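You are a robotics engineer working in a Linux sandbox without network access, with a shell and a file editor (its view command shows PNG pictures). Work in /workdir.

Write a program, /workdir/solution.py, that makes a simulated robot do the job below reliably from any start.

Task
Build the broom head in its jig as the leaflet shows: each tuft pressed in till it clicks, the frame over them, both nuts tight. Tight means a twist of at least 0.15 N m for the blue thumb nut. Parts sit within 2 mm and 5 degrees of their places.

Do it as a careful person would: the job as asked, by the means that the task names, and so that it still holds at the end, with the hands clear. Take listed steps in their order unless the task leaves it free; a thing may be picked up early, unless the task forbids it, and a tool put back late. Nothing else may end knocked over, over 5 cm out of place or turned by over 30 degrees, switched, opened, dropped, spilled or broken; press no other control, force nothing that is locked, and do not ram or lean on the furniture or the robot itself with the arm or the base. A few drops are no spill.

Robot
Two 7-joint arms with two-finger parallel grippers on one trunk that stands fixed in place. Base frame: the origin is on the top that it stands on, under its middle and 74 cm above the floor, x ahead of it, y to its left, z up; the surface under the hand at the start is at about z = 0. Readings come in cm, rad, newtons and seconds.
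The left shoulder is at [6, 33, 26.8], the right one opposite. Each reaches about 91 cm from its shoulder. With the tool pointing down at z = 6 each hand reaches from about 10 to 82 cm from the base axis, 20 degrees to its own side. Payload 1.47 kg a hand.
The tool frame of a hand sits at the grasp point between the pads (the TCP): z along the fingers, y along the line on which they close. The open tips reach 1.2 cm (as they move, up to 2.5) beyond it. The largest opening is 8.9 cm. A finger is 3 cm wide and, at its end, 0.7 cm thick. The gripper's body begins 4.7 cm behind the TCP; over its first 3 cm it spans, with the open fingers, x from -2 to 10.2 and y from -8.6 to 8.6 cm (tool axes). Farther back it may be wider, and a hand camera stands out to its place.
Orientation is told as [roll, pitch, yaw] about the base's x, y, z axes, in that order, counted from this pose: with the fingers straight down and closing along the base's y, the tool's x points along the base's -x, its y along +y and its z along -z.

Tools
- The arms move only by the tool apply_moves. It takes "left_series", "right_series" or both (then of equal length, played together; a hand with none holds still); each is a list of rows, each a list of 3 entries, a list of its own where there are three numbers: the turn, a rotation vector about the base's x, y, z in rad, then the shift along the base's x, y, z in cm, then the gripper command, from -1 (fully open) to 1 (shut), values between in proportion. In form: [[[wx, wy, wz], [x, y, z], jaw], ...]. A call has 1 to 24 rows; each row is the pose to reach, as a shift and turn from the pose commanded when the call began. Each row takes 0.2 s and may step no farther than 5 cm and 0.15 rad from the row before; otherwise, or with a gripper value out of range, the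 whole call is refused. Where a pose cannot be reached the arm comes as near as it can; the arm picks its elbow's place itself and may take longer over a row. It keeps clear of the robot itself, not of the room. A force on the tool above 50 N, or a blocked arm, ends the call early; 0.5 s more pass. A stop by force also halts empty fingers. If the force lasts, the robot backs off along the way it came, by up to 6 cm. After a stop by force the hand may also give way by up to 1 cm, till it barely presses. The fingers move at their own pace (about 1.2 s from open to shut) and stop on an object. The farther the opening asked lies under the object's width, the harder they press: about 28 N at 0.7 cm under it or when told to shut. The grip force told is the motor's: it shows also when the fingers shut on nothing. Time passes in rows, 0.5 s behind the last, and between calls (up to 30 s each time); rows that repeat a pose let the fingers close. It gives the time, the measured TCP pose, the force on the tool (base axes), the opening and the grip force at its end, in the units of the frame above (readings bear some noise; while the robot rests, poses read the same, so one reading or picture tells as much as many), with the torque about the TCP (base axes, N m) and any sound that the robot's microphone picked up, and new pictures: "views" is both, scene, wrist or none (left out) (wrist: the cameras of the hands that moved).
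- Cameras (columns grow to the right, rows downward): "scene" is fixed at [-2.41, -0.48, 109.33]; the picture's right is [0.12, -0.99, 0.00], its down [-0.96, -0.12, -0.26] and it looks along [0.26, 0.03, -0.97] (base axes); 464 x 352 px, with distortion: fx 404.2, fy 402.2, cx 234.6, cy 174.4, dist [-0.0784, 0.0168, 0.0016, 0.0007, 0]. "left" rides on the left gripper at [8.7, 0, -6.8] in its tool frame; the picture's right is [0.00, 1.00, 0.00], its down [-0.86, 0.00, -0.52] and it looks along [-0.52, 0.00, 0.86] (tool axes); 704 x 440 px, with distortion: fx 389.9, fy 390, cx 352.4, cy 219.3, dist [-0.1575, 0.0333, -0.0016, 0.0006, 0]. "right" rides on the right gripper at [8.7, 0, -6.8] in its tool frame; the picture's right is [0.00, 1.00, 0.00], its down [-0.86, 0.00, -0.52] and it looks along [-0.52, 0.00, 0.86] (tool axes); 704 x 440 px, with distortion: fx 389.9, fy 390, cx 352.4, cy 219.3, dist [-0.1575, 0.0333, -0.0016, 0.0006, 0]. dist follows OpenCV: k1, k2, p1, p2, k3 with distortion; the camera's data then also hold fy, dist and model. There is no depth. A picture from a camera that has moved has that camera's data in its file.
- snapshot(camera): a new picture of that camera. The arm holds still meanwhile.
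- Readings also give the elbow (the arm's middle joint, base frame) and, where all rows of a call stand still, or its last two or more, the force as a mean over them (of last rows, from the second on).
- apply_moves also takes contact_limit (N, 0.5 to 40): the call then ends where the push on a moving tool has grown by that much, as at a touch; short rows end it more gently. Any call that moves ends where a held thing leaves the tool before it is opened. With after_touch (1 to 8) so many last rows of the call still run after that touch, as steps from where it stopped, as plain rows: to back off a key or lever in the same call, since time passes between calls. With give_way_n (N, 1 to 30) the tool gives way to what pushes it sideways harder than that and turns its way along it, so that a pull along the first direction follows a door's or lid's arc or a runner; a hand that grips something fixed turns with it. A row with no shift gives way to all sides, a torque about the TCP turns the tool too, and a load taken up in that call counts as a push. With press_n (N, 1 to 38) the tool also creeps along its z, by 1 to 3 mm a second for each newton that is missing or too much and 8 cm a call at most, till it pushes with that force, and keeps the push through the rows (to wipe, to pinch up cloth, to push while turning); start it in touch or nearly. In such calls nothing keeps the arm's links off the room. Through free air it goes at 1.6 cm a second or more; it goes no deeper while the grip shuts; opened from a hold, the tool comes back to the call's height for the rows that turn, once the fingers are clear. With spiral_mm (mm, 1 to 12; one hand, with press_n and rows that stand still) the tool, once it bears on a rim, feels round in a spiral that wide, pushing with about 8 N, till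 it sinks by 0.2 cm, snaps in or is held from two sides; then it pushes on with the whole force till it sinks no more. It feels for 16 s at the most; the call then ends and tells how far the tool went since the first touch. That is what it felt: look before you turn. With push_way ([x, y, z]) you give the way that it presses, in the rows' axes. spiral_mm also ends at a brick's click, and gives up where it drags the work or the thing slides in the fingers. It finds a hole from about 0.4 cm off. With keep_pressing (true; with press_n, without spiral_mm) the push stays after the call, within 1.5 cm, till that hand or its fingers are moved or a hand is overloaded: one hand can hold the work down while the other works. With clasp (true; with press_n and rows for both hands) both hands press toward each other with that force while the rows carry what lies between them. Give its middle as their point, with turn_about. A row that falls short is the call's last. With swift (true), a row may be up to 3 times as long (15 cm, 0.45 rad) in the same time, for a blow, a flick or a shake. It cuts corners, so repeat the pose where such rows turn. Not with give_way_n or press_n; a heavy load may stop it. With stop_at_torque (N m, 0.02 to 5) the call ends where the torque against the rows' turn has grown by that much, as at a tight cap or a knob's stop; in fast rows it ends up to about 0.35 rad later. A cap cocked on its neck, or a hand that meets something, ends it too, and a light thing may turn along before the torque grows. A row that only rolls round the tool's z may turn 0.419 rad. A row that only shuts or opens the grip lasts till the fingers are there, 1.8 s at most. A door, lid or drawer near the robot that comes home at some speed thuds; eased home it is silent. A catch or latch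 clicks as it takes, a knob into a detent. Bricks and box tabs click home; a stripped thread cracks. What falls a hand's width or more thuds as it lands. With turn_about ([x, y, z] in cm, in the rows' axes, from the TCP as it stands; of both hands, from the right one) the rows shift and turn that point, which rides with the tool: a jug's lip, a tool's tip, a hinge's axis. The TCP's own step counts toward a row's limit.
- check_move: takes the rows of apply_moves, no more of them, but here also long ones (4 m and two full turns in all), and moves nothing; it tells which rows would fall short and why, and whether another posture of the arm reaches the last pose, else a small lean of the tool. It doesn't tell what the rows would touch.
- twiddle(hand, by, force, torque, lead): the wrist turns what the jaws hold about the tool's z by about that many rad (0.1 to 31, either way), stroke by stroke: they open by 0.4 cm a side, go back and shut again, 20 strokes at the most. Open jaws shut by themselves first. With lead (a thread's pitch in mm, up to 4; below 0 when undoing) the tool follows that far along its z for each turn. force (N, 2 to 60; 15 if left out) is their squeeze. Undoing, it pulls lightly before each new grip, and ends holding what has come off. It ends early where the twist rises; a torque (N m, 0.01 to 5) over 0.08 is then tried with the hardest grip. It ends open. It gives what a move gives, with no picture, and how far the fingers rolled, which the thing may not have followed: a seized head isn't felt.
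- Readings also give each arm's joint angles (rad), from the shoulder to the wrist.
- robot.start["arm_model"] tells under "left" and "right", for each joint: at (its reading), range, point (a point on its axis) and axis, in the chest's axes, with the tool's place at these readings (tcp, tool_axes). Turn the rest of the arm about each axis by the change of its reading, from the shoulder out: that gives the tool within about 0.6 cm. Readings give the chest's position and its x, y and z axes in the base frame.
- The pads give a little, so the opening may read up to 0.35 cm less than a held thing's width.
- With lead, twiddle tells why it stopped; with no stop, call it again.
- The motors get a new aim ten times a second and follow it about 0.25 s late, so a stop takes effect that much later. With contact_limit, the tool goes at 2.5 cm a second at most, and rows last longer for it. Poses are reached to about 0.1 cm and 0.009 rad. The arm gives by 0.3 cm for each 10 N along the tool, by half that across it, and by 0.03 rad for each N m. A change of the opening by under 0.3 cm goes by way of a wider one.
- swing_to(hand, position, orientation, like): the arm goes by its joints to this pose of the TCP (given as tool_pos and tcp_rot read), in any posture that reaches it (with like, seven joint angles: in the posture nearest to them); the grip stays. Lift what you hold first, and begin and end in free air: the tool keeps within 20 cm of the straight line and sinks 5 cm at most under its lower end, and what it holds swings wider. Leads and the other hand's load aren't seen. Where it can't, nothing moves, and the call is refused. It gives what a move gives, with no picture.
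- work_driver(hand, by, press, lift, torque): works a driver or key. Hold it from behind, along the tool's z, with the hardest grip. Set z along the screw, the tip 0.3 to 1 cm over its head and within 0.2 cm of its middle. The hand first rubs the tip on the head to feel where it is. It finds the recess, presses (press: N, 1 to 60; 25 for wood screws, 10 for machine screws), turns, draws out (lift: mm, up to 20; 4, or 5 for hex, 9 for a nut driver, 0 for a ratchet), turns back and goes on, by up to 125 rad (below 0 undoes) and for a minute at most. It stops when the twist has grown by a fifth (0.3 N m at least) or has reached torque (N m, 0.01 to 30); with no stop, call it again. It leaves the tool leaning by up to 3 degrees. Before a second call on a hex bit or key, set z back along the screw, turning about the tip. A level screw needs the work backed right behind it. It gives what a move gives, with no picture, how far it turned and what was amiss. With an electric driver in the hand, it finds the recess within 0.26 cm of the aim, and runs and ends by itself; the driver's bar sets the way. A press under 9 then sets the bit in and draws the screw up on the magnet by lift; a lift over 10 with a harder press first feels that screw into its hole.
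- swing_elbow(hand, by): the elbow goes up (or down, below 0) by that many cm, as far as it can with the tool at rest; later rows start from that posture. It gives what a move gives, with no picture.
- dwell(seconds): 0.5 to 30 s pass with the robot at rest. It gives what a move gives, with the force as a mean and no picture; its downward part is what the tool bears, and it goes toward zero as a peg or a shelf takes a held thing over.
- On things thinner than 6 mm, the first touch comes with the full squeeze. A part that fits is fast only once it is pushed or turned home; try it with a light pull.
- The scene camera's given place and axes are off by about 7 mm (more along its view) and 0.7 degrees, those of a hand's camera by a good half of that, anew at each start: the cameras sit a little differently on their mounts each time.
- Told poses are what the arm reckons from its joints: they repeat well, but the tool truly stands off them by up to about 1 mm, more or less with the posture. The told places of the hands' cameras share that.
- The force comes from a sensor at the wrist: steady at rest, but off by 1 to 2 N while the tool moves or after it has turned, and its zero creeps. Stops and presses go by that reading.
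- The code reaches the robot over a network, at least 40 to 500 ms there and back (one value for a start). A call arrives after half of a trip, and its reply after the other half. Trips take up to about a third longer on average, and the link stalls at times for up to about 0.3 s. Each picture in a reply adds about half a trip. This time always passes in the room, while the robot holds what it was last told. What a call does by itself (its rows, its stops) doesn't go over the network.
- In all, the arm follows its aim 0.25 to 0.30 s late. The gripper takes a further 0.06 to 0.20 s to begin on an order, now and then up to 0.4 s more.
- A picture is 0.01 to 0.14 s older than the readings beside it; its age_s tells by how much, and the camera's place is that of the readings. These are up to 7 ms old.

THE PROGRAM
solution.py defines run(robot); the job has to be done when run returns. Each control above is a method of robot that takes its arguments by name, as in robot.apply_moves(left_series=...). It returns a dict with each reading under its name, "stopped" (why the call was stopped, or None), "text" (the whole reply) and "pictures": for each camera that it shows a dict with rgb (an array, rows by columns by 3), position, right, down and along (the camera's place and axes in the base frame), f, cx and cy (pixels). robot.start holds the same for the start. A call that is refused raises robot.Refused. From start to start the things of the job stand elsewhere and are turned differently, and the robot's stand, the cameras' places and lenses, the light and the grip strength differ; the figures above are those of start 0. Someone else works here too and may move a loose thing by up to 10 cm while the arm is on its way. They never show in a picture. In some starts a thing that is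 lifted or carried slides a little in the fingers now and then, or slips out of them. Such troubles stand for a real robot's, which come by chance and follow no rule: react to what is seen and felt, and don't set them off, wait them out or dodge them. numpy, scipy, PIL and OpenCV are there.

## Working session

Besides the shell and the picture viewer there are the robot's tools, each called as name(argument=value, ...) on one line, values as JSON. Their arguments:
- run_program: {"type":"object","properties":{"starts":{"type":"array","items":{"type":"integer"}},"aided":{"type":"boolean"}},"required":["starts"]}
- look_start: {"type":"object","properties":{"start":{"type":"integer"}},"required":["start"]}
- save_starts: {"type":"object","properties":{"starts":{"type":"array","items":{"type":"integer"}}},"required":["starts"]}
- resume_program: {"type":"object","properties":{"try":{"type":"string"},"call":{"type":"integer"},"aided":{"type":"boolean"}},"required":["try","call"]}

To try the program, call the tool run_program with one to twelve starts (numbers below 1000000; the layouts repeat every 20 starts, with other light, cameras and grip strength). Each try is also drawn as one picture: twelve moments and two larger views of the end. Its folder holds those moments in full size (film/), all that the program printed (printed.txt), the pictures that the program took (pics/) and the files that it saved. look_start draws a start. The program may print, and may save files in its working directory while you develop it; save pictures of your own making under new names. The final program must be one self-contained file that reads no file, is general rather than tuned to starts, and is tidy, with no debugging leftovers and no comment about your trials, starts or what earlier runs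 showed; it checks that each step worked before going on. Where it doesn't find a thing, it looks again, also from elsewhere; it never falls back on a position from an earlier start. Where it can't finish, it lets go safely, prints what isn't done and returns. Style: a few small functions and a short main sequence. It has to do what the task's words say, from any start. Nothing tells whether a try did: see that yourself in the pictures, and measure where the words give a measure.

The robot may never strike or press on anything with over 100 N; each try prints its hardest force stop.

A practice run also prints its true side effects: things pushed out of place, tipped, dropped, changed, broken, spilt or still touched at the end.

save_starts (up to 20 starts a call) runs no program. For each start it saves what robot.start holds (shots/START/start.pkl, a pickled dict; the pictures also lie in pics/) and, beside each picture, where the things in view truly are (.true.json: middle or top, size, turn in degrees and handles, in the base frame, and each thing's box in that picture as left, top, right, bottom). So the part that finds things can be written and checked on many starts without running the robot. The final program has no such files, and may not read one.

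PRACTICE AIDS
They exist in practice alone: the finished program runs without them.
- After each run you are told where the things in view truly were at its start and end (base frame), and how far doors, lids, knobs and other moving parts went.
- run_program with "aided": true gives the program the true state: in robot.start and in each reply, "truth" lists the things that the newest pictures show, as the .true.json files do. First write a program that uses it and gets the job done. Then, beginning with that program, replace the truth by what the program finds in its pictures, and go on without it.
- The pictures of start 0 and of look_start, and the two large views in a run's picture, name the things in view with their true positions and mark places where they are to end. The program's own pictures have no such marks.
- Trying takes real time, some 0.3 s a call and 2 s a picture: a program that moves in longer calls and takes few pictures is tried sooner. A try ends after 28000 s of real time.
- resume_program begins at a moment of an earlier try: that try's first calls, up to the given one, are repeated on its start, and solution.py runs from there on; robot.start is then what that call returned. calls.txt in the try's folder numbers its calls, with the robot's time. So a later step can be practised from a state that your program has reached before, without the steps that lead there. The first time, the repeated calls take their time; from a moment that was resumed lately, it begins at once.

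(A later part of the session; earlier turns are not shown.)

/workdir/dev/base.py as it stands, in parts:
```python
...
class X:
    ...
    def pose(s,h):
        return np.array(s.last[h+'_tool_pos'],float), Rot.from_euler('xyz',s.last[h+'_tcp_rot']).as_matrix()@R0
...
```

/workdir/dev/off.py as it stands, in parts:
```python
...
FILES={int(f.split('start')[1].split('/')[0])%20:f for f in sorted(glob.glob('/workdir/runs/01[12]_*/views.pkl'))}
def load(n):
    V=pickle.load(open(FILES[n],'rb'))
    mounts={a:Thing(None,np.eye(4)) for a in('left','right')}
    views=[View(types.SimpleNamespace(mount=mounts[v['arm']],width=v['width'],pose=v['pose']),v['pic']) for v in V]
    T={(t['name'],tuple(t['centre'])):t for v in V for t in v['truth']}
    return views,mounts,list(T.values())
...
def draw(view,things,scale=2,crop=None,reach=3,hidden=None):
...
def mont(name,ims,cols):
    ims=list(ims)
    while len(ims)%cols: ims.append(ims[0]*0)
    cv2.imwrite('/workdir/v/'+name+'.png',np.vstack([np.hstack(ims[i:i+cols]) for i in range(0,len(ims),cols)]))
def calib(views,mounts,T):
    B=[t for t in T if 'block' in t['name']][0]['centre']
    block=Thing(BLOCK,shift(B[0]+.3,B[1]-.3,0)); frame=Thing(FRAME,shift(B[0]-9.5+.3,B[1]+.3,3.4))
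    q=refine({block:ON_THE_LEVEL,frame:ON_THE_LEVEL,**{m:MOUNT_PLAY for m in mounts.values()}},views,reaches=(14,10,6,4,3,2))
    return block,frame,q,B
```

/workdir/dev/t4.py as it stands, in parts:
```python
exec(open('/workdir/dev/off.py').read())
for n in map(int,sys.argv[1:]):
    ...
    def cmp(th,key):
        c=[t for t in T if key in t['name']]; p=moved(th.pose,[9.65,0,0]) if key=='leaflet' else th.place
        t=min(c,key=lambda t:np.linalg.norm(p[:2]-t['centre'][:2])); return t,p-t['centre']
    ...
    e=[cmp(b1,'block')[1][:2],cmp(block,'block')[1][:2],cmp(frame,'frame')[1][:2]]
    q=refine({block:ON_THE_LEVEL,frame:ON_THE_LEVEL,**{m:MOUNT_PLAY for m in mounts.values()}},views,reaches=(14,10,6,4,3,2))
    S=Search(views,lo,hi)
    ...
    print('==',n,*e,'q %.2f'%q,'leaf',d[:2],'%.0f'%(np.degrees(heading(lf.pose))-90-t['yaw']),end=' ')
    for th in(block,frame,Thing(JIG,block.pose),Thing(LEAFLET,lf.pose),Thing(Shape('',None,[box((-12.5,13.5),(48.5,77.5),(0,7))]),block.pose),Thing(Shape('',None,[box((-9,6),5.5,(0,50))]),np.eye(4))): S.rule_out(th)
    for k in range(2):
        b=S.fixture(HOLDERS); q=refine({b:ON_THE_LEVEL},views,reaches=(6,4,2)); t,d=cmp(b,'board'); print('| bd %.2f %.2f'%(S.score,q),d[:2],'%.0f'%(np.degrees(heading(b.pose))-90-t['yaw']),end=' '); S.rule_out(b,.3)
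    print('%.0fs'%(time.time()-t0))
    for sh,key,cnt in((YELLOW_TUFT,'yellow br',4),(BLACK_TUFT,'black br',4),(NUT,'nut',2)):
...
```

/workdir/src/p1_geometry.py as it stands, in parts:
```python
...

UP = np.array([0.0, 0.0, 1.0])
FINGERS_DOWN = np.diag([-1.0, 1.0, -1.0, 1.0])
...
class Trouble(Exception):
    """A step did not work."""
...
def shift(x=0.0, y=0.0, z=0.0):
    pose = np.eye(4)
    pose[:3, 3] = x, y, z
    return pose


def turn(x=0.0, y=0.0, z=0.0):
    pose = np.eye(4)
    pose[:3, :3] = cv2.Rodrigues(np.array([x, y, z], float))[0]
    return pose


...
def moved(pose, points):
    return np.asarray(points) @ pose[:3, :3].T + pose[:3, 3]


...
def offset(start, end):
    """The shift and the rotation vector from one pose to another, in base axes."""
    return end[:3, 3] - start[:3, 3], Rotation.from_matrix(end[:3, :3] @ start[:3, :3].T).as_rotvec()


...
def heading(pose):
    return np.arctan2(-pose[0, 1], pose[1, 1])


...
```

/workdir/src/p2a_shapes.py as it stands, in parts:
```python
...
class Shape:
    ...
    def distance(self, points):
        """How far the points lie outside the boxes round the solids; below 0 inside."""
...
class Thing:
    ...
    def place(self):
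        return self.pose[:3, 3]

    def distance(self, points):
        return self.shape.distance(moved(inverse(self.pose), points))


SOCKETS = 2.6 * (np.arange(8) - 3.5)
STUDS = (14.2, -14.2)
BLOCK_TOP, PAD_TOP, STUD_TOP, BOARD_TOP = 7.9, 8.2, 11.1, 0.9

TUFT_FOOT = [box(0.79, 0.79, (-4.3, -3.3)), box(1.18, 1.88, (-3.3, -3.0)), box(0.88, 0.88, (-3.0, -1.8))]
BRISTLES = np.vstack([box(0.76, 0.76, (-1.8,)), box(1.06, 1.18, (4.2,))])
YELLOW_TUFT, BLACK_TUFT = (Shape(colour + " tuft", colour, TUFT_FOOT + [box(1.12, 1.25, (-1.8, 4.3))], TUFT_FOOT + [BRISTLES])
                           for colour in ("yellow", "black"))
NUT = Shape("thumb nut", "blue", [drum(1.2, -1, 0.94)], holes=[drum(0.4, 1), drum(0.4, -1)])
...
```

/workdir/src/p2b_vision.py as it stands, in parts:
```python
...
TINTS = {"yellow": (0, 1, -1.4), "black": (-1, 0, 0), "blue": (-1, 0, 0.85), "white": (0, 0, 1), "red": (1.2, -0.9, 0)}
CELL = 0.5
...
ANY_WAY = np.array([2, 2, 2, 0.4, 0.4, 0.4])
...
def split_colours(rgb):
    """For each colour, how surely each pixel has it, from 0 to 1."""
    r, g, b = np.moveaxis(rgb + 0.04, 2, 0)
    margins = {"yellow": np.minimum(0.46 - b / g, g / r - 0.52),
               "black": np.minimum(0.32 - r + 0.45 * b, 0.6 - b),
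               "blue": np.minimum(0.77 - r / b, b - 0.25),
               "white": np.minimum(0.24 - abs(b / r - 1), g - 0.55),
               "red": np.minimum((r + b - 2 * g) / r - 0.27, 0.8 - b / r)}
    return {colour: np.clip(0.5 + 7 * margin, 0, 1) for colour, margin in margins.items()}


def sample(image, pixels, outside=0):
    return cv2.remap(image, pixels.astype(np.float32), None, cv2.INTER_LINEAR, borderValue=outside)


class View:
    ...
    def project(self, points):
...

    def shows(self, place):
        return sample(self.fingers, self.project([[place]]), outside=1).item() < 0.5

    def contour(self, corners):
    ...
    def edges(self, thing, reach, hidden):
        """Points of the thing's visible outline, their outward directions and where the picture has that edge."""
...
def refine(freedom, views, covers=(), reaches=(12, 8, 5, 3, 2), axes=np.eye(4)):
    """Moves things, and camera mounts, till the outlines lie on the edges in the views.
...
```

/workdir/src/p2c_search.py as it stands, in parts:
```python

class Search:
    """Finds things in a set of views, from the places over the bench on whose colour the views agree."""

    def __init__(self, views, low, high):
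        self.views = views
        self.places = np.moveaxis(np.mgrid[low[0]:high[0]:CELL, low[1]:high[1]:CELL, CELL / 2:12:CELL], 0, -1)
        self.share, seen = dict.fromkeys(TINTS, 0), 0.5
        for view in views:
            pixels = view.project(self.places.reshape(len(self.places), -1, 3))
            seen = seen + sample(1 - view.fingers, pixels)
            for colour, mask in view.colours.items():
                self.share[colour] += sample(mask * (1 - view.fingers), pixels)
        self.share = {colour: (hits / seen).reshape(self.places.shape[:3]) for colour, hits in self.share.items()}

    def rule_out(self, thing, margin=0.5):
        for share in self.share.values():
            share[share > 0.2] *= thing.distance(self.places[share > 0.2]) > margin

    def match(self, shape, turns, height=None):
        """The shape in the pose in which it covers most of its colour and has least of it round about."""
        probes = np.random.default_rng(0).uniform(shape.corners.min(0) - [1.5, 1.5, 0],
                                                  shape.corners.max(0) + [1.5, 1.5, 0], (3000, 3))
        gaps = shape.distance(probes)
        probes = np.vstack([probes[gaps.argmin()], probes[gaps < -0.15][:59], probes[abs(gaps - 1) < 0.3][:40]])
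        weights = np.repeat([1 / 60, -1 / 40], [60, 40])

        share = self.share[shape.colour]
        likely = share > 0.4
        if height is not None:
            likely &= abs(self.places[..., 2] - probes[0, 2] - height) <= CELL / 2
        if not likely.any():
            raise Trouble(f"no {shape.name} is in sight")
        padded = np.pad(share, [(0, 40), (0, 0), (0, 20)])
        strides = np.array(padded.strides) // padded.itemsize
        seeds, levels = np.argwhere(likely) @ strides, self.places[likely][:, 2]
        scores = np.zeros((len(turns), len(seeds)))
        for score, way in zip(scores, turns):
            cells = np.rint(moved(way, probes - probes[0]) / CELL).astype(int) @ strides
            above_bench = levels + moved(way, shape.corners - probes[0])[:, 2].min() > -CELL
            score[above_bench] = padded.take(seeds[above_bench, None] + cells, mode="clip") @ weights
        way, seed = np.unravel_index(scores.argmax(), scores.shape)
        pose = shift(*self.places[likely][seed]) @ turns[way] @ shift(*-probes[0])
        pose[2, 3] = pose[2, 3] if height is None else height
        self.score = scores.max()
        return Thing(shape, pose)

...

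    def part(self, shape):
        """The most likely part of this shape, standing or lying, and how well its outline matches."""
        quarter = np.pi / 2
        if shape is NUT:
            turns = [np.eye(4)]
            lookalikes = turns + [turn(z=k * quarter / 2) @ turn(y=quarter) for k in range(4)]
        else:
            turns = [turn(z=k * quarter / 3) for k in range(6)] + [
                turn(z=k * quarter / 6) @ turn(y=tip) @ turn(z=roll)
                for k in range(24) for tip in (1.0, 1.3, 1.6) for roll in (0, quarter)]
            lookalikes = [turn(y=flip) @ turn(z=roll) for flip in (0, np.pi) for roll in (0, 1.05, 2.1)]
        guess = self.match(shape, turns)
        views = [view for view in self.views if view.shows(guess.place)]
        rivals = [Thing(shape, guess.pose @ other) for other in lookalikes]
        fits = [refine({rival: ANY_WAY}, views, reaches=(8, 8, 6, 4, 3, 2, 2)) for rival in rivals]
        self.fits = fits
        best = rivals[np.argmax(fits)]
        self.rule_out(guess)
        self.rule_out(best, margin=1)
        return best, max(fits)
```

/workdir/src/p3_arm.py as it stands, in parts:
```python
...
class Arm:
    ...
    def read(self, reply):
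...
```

```bash
cd /workdir && python3 - <<'E'
p='src/p2b_vision.py'; s=open(p).read()
s=s.replace('np.minimum(0.46 - b / g, g / r - 0.52)','np.minimum((g - 1.4 * b) / r - 0.25, 1.1 - g / r)')
s=s.replace('np.minimum(0.32 - r + 0.45 * b, 0.6 - b)','np.min([0.31 - r + 0.45 * b, 0.6 - b, 0.08 - g + r], 0)')
s=s.replace('''    def shows(self, place):
        return sample(self.fingers, self.project([[place]]), outside=1).item() < 0.5
''','''    def shows(self, place, things):
        """Whether the place is in the picture, and not behind the fingers or one of the things."""
        sight = np.linspace(place, self.told[:3, 3], 40)[2:]
        return (sample(self.fingers, self.project([[place]]), outside=1).item() == 0
                and all(thing.distance(sight).min() > 0 for thing in things))
''')
open(p,'w').write(s)
p='src/p2c_search.py'; s=open(p).read()
s=s[:s.index('    def part(self')]+'''    def fit(self, guess, lookalikes):
        """The best fit to the edges from the guess and from poses that look like it, and how good it is."""
        views = [view for view in self.views if view.shows(guess.place, self.known)]
        if len(views) < 2:
            return guess, 0
        rivals = [Thing(guess.shape, guess.pose @ other) for other in lookalikes]
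        fits = [refine({rival: ANY_WAY}, views, reaches=(8, 8, 6, 4, 3)) for rival in rivals]
        best = rivals[np.argmax(fits)]
        fit = refine({best: ANY_WAY}, views, reaches=(4, 3, 2, 2)) * len(views) / (len(views) + 1)
        afloat = best.bottom > 2.2 and min(thing.distance(best.corners).min() for thing in self.known) > 1
        taken = any(thing.distance(best.place) < 0 for thing in self.known)
        return best, 0 if afloat or taken or best.bottom < -0.5 else fit

    def parts(self, shape, count):
        """Up to so many parts of this shape: first the standing ones, then those that lie."""
        found, unsure = [], []
        for turns, height, lookalikes in NUT_POSES if shape is NUT else TUFT_POSES:
            whole = self.share[shape.colour].copy()
            for _ in range(count - len(found) + 3):
                if len(found) == count:
                    return found
                guess = self.match(shape, turns, height)
                part, fit = self.fit(guess, lookalikes)
                self.log.append((part, fit, self.score, height))
                self.blank(guess, 0.7)
                if fit > 0.5:
                    found.append(self.note(part))
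                elif fit > 0.3:
                    unsure.append((fit, part))
            self.share[shape.colour] = whole
            for part in found:
                self.blank(part, 1.2)
        for _, part in sorted(unsure, key=lambda pair: -pair[0]):
            if len(found) < count and all(other.distance(part.place) > 0.5 for other in found):
                found.append(self.note(part))
        return found
'''
s=s.replace('''    def rule_out(self, thing, margin=0.5):
        for share in self.share.values():
            share[share > 0.2] *= thing.distance(self.places[share > 0.2]) > margin
''','''    def blank(self, thing, margin, colours=None):
        for colour in colours or [thing.shape.colour]:
            cells = np.nonzero(self.share[colour] > 0.2)
            self.share[colour][cells] *= thing.distance(self.places[cells]) > margin

    def note(self, thing):
        """Takes the thing as known: nothing else can be where it is."""
        self.known.append(thing)
        self.blank(thing, 0.3, TINTS)
        return thing
''')
s=s.replace("        self.views = views\n","        self.views, self.known = views, []\n        self.log = []\n")
s=s.replace('''        likely = share > 0.4
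        if height is not None:
            likely &= abs(self.places[..., 2] - probes[0, 2] - height) <= CELL / 2
        if not likely.any():
            raise Trouble(f"no {shape.name} is in sight")
''','''        likely = share > 0.4
        if height is not None:
            likely &= abs(self.places[..., 2] - probes[0, 2] - height) <= CELL / 2
        likely[0, 0, 0] = True
''')
s=s.replace('''class Search:''','''# How parts may rest: the turns to try, the height of their middle if it is known, and turns that look alike.
NUT_POSES = [([np.eye(4)], None, [np.eye(4)] + [turn(z=k * QUARTER / 2) @ turn(y=QUARTER) for k in range(4)])]
TUFT_POSES = [([turn(z=k * QUARTER / 3) for k in range(6)], 4.7, [turn(z=k * np.pi / 3) for k in range(3)]),
              ([turn(z=k * QUARTER / 6) @ turn(y=tip) @ turn(z=roll)
                for k in range(24) for tip in (1.0, 1.3, 1.6) for roll in (0, QUARTER)], None,
               [turn(y=flip) @ turn(z=k * np.pi / 3) for flip in (0, np.pi) for k in range(3)])]


class Search:''')
open(p,'w').write(s)
p='src/p2a_shapes.py'; s=open(p).read()
s=s.replace('''        return self.pose[:3, 3]

''','''        return self.pose[:3, 3]

    @property
    def corners(self):
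        return moved(self.pose, self.shape.corners)

    @property
    def bottom(self):
        return self.corners[:, 2].min()

''')
open(p,'w').write(s)
p='src/p1_geometry.py'; s=open(p).read()
s=s.replace("UP = np.array","QUARTER = np.pi / 2\nUP = np.array")
open(p,'w').write(s)
p='dev/t4.py'; s=open(p).read()
s=s[:s.index("    print('%.0fs'")].replace('S.rule_out(th)','S.note(th)').replace('S.rule_out(b,.3)','S.note(b)').replace('(14,10,6,4,3,2)','(20,14,10,6,4,3,2)').replace("print('| bd %.2f %.2f'%(S.score,q),d[:2],'%.0f'%(np.degrees(heading(b.pose))-90-t['yaw']),end=' ');","assert abs(d[:2]).max()<.3;").replace("n,*e,","n,")+'''    Q=[];G=[];M=[]
    for sh,key,cnt in((YELLOW_TUFT,'yellow br',4),(BLACK_TUFT,'black br',4),(NUT,'nut',2)):
        S.log=[]; P=S.parts(sh,cnt+1)
        for th,q,s,h in S.log:
            t,d=cmp(th,key); tilt=np.degrees(np.arccos(th.pose[2,2]))
            dy=(np.degrees(heading(th.pose))-t['yaw']+90)%180-90
            ok=np.abs(d).max()<.3 and abs(tilt-t['tilt'])<6 and (sh is NUT or abs(dy)<4 or t['tilt'])
            (Q if ok and q else G).append(q)
            if (not ok and q>.3) or (ok and 0<q<.5): M.append(('  ',key,ok,h,'s %.2f q %.2f'%(s,q),th.place,d,'tilt %.0f/%.0f dyaw %.0f'%(tilt,t['tilt'],dy)))
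    print(len(Q),'min %.2f ghost %.2f  %.0fs'%(min(Q),max(G),time.time()-t0))
    for m in M: print(*m)
'''
open(p,'w').write(s)
E
cat > par.sh <<'E'
#!/bin/sh
export OMP_NUM_THREADS=1 OPENBLAS_NUM_THREADS=1
(python3 $1 0 1 2 3 4 5 6 7 8 9 > /tmp/a.txt 2>&1 & python3 $1 10 11 12 13 14 15 16 17 18 19 > /tmp/b.txt 2>&1; wait); cat /tmp/a.txt /tmp/b.txt | sed 's/  */ /g'
E
chmod +x par.sh; ./par.sh dev/t4.py
```

```text
== 0 q 0.88 leaf [ 0.4 -0.49] 1 10 min 0.41 ghost 0.20 28s
 black br True 4.7 s 0.59 q 0.49 [47.09 26.43 5.03] [-0.11 0.03 -0.17] tilt 0/0 dyaw -0
 black br True 4.7 s 0.55 q 0.50 [33.63 48.14 4.34] [-0.07 -0.06 0.04] tilt 1/0 dyaw 1
 nut True None s 0.49 q 0.41 [43.54 22.93 1.26] [-0.06 0.03 0.06] tilt 91/90 dyaw 5
== 1 q 0.90 leaf [ 0.21 -0.26] 0 10 min 0.60 ghost 0.18 22s
== 2 q 0.89 leaf [ 0.2 -1.85] 1 10 min 0.64 ghost 0.21 22s
== 3 q 0.84 leaf [0.7 0.11] 1 10 min 0.55 ghost 0.26 26s
== 4 q 0.87 leaf [ 0.8 -0.39] 0 10 min 0.56 ghost 0.29 24s
== 5 q 0.89 leaf [ 0.6 -0.39] 1 10 min 0.53 ghost 0.24 23s
== 6 q 0.90 leaf [0.41 0.06] 2 10 min 0.60 ghost 0.23 22s
== 7 q 0.87 leaf [ 0.59 -0.02] 1 10 min 0.61 ghost 0.27 18s
== 8 q 0.70 leaf [ 0.28 -0.04] -1 11 min 0.45 ghost 0.29 23s
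 yellow br True 4.7 s 0.61 q 0.45 [ 46.59 -23.85 5.08] [-0.01 0.15 -0.12] tilt 1/0 dyaw 2
 yellow br True 4.7 s 0.61 q 0.50 [ 21.62 -29.84 4.23] [-0.08 -0.04 -0.07] tilt 1/0 dyaw 1
 yellow br True 4.7 s 0.38 q 0.50 [ 46.59 -23.85 5.07] [-0.01 0.15 -0.13] tilt 1/0 dyaw 2
 black br True 4.7 s 0.53 q 0.49 [38.29 24.83 4.27] [-0.21 0.03 -0.03] tilt 0/0 dyaw -0
 nut True None s 0.71 q 0.50 [48.75 -3.11 0.9 ] [-0.25 0.19 -0.1 ] tilt 0/0 dyaw -65
== 9 q 0.86 leaf [ 0.19 -0.02] 1 10 min 0.60 ghost 0.21 19s
== 10 q 0.80 leaf [ 0.7 -0.59] 0 10 min 0.55 ghost 0.18 20s
== 11 q 0.88 leaf [ 0.51 -0.09] 1 10 min 0.60 ghost 0.24 24s
== 12 q 0.88 leaf [ 0.19 -0.23] 2 9 min 0.54 ghost 0.41 24s
 black br 0 4.7 s 0.60 q 0.41 [31.57 25.48 4.2 ] [-0.03 -0.02 -0.1 ] tilt 1/0 dyaw -88
== 13 q 0.86 leaf [ 0.3 -0.29] 1 10 min 0.39 ghost 0.23 27s
 black br 73 None s 0.64 q 0.39 [33.49 34.21 2.68] [-0.11 0.11 -0.02] tilt 73/73 dyaw -50
== 14 q 0.89 leaf [0.4 0.01] 2 10 min 0.55 ghost 0.23 25s
== 15 q 0.89 leaf [ 0.28 -0.34] 2 10 min 0.50 ghost 0.23 21s
== 16 q 0.85 leaf [ 0.2 -0.49] -1 10 min 0.52 ghost 0.20 21s
== 17 q 0.88 leaf [0.3 0.05] 1 10 min 0.60 ghost 0.24 20s
== 18 q 0.91 leaf [ 0.68 -0.34] 1 10 min 0.59 ghost 0.27 17s
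== 19 q 0.85 leaf [ 0.39 -0.22] 1 10 min 0.62 ghost 0.27 19s
```

```bash
cd /workdir && cat > dev/t8.py <<'E'
exec(open('/workdir/dev/off.py').read())
for n in (8,10,3):
    views,mounts,T=load(n); block,frame,q,B=calib(views,mounts,T)
    print(n,q,block.place,frame.place,[ (m.place,np.degrees(offset(np.eye(4),m.pose)[1])) for m in mounts.values()])
    r=[]
    for i,v in enumerate(views):
        ms=[v.edges(t,3,v.fingers)[2] for t in(block,frame)]
        r.append('%d:%s'%(i,'/'.join('%.0f'%(100*np.mean(abs(m)<1)) if len(m) else '-' for m in ms)))
    print(*r)
    if n==8: mont('a',[draw(views[i],[block,frame],scale=1.2) for i in (0,1,9,10)],2)
E
python3 dev/t8.py
```

```text
8 0.7045344975415032 [39.27  5.1   0.  ] [29.78  5.07  3.4 ] [(array([-0.03,  0.38,  0.1 ]), array([0.28, 0.12, 0.07])), (array([-0.05,  0.  ,  0.62]), array([ 0.49,  0.81, -0.53]))]
0:88/95 1:71/100 2:83/100 3:67/98 4:82/100 5:75/100 6:50/94 7:82/61 8:63/60 9:51/43 10:28/35 11:42/18 12:86/100 13:34/99 14:58/83 15:69/100
10 0.7970845380789514 [39.53 -4.97  0.  ] [30.08 -4.99  3.4 ] [(array([-0.31, -0.11,  0.35]), array([-0.15,  0.05,  0.2 ])), (array([-0.18, -0.04,  1.33]), array([0.11, 0.45, 0.05]))]
0:92/89 1:62/98 2:82/99 3:69/100 4:97/98 5:97/100 6:-/- 7:61/- 8:35/86 9:58/99 10:77/100 11:44/77 12:94/97 13:75/97 14:-/- 15:5/-
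3 0.8440128486941681 [39.54 -5.05  0.  ] [30.07 -5.06  3.4 ] [(array([0.27, 0.06, 0.14]), array([0.  , 0.45, 0.36])), (array([-0.37, -0.12, -0.17]), array([ 0.23, -0.56, -0.26]))]
0:95/97 1:66/100 2:85/100 3:75/99 4:91/100 5:90/100 6:-/- 7:89/- 8:77/99 9:69/98 10:72/86 11:74/75 12:90/74 13:97/95 14:-/- 15:89/-
```

```bash
cd /workdir && cat > dev/t8.py <<'E'
exec(open('/workdir/dev/off.py').read())
for n in (8,10):
  for R in((24,24,16,16,10,10,6,6,4,3,2),(16,)*10+(8,)*5+(4,3,2)):
    views,mounts,T=load(n)
    B=[t for t in T if 'block' in t['name']][0]['centre']
    block=Thing(BLOCK,shift(B[0]+.3,B[1]-.3,0)); frame=Thing(FRAME,shift(B[0]-9.5+.3,B[1]+.3,3.4))
    q=refine({block:ON_THE_LEVEL,frame:ON_THE_LEVEL,**{m:MOUNT_PLAY for m in mounts.values()}},views,reaches=R)
    print(n,q,block.place,frame.place,[ (m.place,np.degrees(offset(np.eye(4),m.pose)[1])) for m in mounts.values()])
    r=[]
    for i,v in enumerate(views):
        ms=[v.edges(t,3,v.fingers)[2] for t in(block,frame)]
        r.append('%d:%s'%(i,'/'.join('%.0f'%(100*np.mean(abs(m)<1)) if len(m) else '-' for m in ms)))
    print(*r)
  for i in(8,9,10,11):
    m=Thing(None,mounts['right'].pose); views[i].mount=m
    b=Thing(BLOCK,block.pose); f=Thing(FRAME,frame.pose)
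    print(i,refine({b:ON_THE_LEVEL*0,f:ON_THE_LEVEL*0,m:MOUNT_PLAY*2},[views[i]]),m.place,np.degrees(offset(np.eye(4),m.pose)[1]),views[i].picture['age_s'])
    views[i].mount=mounts['right']
  if n==8: mont('a',[draw(views[i],[block,frame],scale=1.1) for i in (8,9,10,11)],2)
E
python3 dev/t8.py
```

```text
8 0.7045128241586162 [39.26  5.1   0.  ] [29.78  5.07  3.4 ] [(array([-0.03,  0.38,  0.1 ]), array([0.28, 0.12, 0.07])), (array([-0.05,  0.  ,  0.62]), array([ 0.48,  0.81, -0.53]))]
0:88/95 1:71/100 2:83/100 3:67/98 4:81/100 5:75/100 6:46/94 7:81/61 8:63/60 9:51/42 10:28/35 11:42/18 12:86/100 13:34/99 14:58/83 15:68/100
8 0.7047240826448082 [39.27  5.1   0.  ] [29.78  5.07  3.4 ] [(array([-0.03,  0.38,  0.1 ]), array([0.27, 0.12, 0.07])), (array([-0.04,  0.  ,  0.61]), array([ 0.49,  0.8 , -0.53]))]
0:88/95 1:71/100 2:83/100 3:66/97 4:82/100 5:76/100 6:46/94 7:83/61 8:64/60 9:51/42 10:29/35 11:42/18 12:87/100 13:34/99 14:58/83 15:69/100
8 0.9173766106959718 [ 0.4  -0.16  0.57] [ 0.36  0.09 -0.28] 0.094
9 0.8342916544019511 [ 0.19 -0.18  0.67] [ 0.09  0.14 -0.27] 0.091
10 0.8517685882350164 [0.02 0.08 0.75] [ 0.36  0.76 -0.05] 0.092
11 0.8717333251315879 [0.45 0.06 0.65] [ 0.55  0.35 -0.11] 0.095
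10 0.7971632728801434 [39.53 -4.97  0.  ] [30.08 -4.99  3.4 ] [(array([-0.31, -0.12,  0.35]), array([-0.15,  0.05,  0.2 ])), (array([-0.18, -0.04,  1.33]), array([0.11, 0.45, 0.05]))]
0:92/89 1:61/98 2:82/99 3:68/100 4:97/98 5:98/100 6:-/- 7:61/- 8:36/86 9:58/99 10:77/100 11:44/77 12:94/97 13:75/97 14:-/- 15:0/-
10 0.7971024106506165 [39.53 -4.97  0.  ] [30.08 -4.99  3.4 ] [(array([-0.31, -0.12,  0.35]), array([-0.15,  0.05,  0.2 ])), (array([-0.17, -0.04,  1.33]), array([0.12, 0.45, 0.05]))]
0:92/88 1:61/98 2:82/99 3:68/100 4:97/98 5:98/100 6:-/- 7:61/- 8:33/86 9:52/99 10:78/100 11:44/79 12:94/97 13:77/97 14:-/- 15:0/-
8 0.9067387650358665 [-0.1  -0.12  1.46] [0.11 0.25 0.01] 0.032
9 0.8083584024548031 [-0.15 -0.12  1.46] [-0.02  0.34  0.09] 0.023
10 0.9116339237418201 [ 0.01 -0.06  1.41] [0.01 0.23 0.08] 0.028
11 0.8585080729014559 [-0.02 -0.21  1.48] [-0.05  0.34  0.09] 0.053
```

```bash
cd /workdir && cat > dev/t8.py <<'E'
exec(open('/workdir/dev/off.py').read())
R=[]
for n in map(int,sys.argv[1:]):
    views,mounts,T=load(n); block,frame,q,B=calib(views,mounts,T)
    V=pickle.load(open(FILES[n],'rb'))
    for a,sl in(('left',slice(0,8)),('right',slice(8,16))):
        vs=views[sl]; im=np.median([v.rgb[...,0] for v in vs],0); v=vs[0]; tool=V[sl][0]['pose']
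        # tip row and inner corner columns of both pads, against prediction
        out=[]
        for s in(1,-1):
            for p,d in(([1.6,s*4.8,1.2],[0,-1.]),([-1.6,s*4.44,-.5],[-s*1.,0]),([0,s*4.44,1.2],[-s*1.,0])):
                uv=v.project(moved(tool,p)); t=np.arange(-22,23,.25); pr=sample(im.astype(np.float32),(uv+t[:,None]*d)[None])[0]
                g=ndimage.gaussian_filter1d(pr,4,order=1); out.append(t[g.argmax()])
        R.append(out); print(n,a[0],'%.2f'%q,mounts[a].place,np.round(out,1))
E
./par.sh dev/t8.py
```

```text
0 l 0.88 [ 0.29 -0.02 -0.29] [-2. -0.8 1.5 -2.8 -4.5 -2. ]
0 r 0.88 [ 0.19 0.25 -0.07] [-3.8 0.2 1.2 -4.2 -5. -3.8]
1 l 0.90 [-0.2 0.53 0.16] [-1.5 -4.2 -1. -1.8 -3.5 -1. ]
1 r 0.90 [ 0.07 -0.11 -0.29] [-4.8 -1. -0.2 -4. -3.2 -1.2]
2 l 0.89 [ 0.13 -0.11 -0.4 ] [-5.2 -3. -2.5 -5.8 -1.2 -1.2]
2 r 0.89 [-0.1 -0.04 0.11] [-3.2 -0.2 1.2 -4. -5.2 -3.5]
3 l 0.84 [0.27 0.06 0.14] [-3.5 -1.5 0.5 -4. -1.8 0. ]
3 r 0.84 [-0.37 -0.12 -0.17] [-6.2 -2.2 -2.2 -6.5 -1. -1. ]
4 l 0.87 [-0.09 0.01 0.33] [-2.5 -5.2 -3.2 -2.8 -3.2 -2. ]
4 r 0.87 [0.1 0.39 0.19] [-5.2 -5.8 -5.2 -4.8 0. 0.5]
5 l 0.89 [0.06 0.09 0.23] [-1.5 -4.5 -0.8 -2.2 -0.5 2. ]
5 r 0.89 [-0.05 -0.39 -0.26] [ 0.8 -1.8 2.2 1. -3.8 0.5]
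6 l 0.90 [ 0.02 -0.38 -0.41] [-4.5 -6.5 -5.2 -5.8 3.5 3.2]
6 r 0.90 [0.02 0.07 0.41] [-0.2 -2. 1.5 -0.2 -4.5 0.2]
7 l 0.87 [ 0.23 0.24 -0.05] [-6.2 -2.2 -2.2 -6. -0.8 -0.8]
7 r 0.87 [ 0.15 -0.28 -0.2 ] [-4.5 -4.8 -3.8 -4. 0. 1. ]
8 l 0.70 [-0.03 0.38 0.1 ] [-7.5 -3. -3.5 -7.5 0.5 -0.5]
8 r 0.70 [-0.05 0. 0.62] [-7.5 6.8 5.5 -8.8 -8.2 -8.5]
9 l 0.86 [0.49 0.01 0.36] [-6.5 -3.2 -3.2 -6.2 -0.8 -1. ]
9 r 0.86 [-0.28 -0.08 -0.25] [-3.2 -3.2 -1.2 -3. -1.5 0.2]
10 l 0.80 [-0.31 -0.11 0.35] [-3.8 0.2 2. -3.2 -4.2 -2. ]
10 r 0.80 [-0.18 -0.04 1.33] [-9. 2. 0.2 -9.2 -5.5 -6.2]
11 l 0.88 [-0.12 0.3 0.82] [-7.5 0.5 -0.2 -7.5 -3. -3.2]
11 r 0.88 [-0.19 0.1 -0.39] [-6.2 3. 2.8 -6.2 -6. -5.8]
12 l 0.88 [0.17 0.36 0.2 ] [-4.5 -0.5 1. -4.8 -3.2 -2.2]
12 r 0.88 [-0.21 -0.4 0.54] [-7. 2.2 1.8 -6.2 -5.5 -5.2]
13 l 0.86 [ 0.31 -0.15 -0.25] [-2.8 -3. -1. -2.8 -2.5 -0.8]
13 r 0.86 [ 0.31 -0.12 0.2 ] [-4. -1.2 0. -4.5 -3.5 -2.5]
14 l 0.89 [-0. -0.38 0.16] [-5. -4. -2.5 -5.8 1. 1.2]
14 r 0.89 [-0.11 -0.23 0.41] [-4.2 -1.8 -0.2 -4.2 -3. -1.8]
15 l 0.89 [ 0.15 -0.68 0.22] [-4.5 -4. -3.2 -4.5 -1. -0.2]
15 r 0.89 [ 0.37 -0.08 -0.34] [-3.5 -3.2 -2.2 -3.5 -1.2 0.2]
16 l 0.85 [ 0.12 0.04 -0.13] [-3.5 -3.8 -2.8 -4.2 -0.2 1. ]
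16 r 0.85 [-0.09 -0.16 -0.28] [-4. -4.8 -3. -4.2 0.2 1.2]
17 l 0.88 [0.27 0.03 0.87] [-1.8 -7. -3. -2. 2.2 5.5]
17 r 0.88 [ 0.17 -0.33 -0.64] [-3. -4.5 -3. -3.2 -0.2 1. ]
18 l 0.91 [0.04 0.13 0.56] [-2.2 -5.8 -2.5 -2.2 -1. 1.5]
18 r 0.91 [ 0.18 -0.22 -0.62] [-3.5 -3.8 -2.2 -2.8 -1.2 0.8]
19 l 0.85 [-0.13 -0.05 0.9 ] [-5. 0.8 1.5 -5. -5.5 -4.2]
19 r 0.85 [-0.15 0.24 0.72] [-5.5 1.8 1.8 -6.2 -7. -6.8]
```

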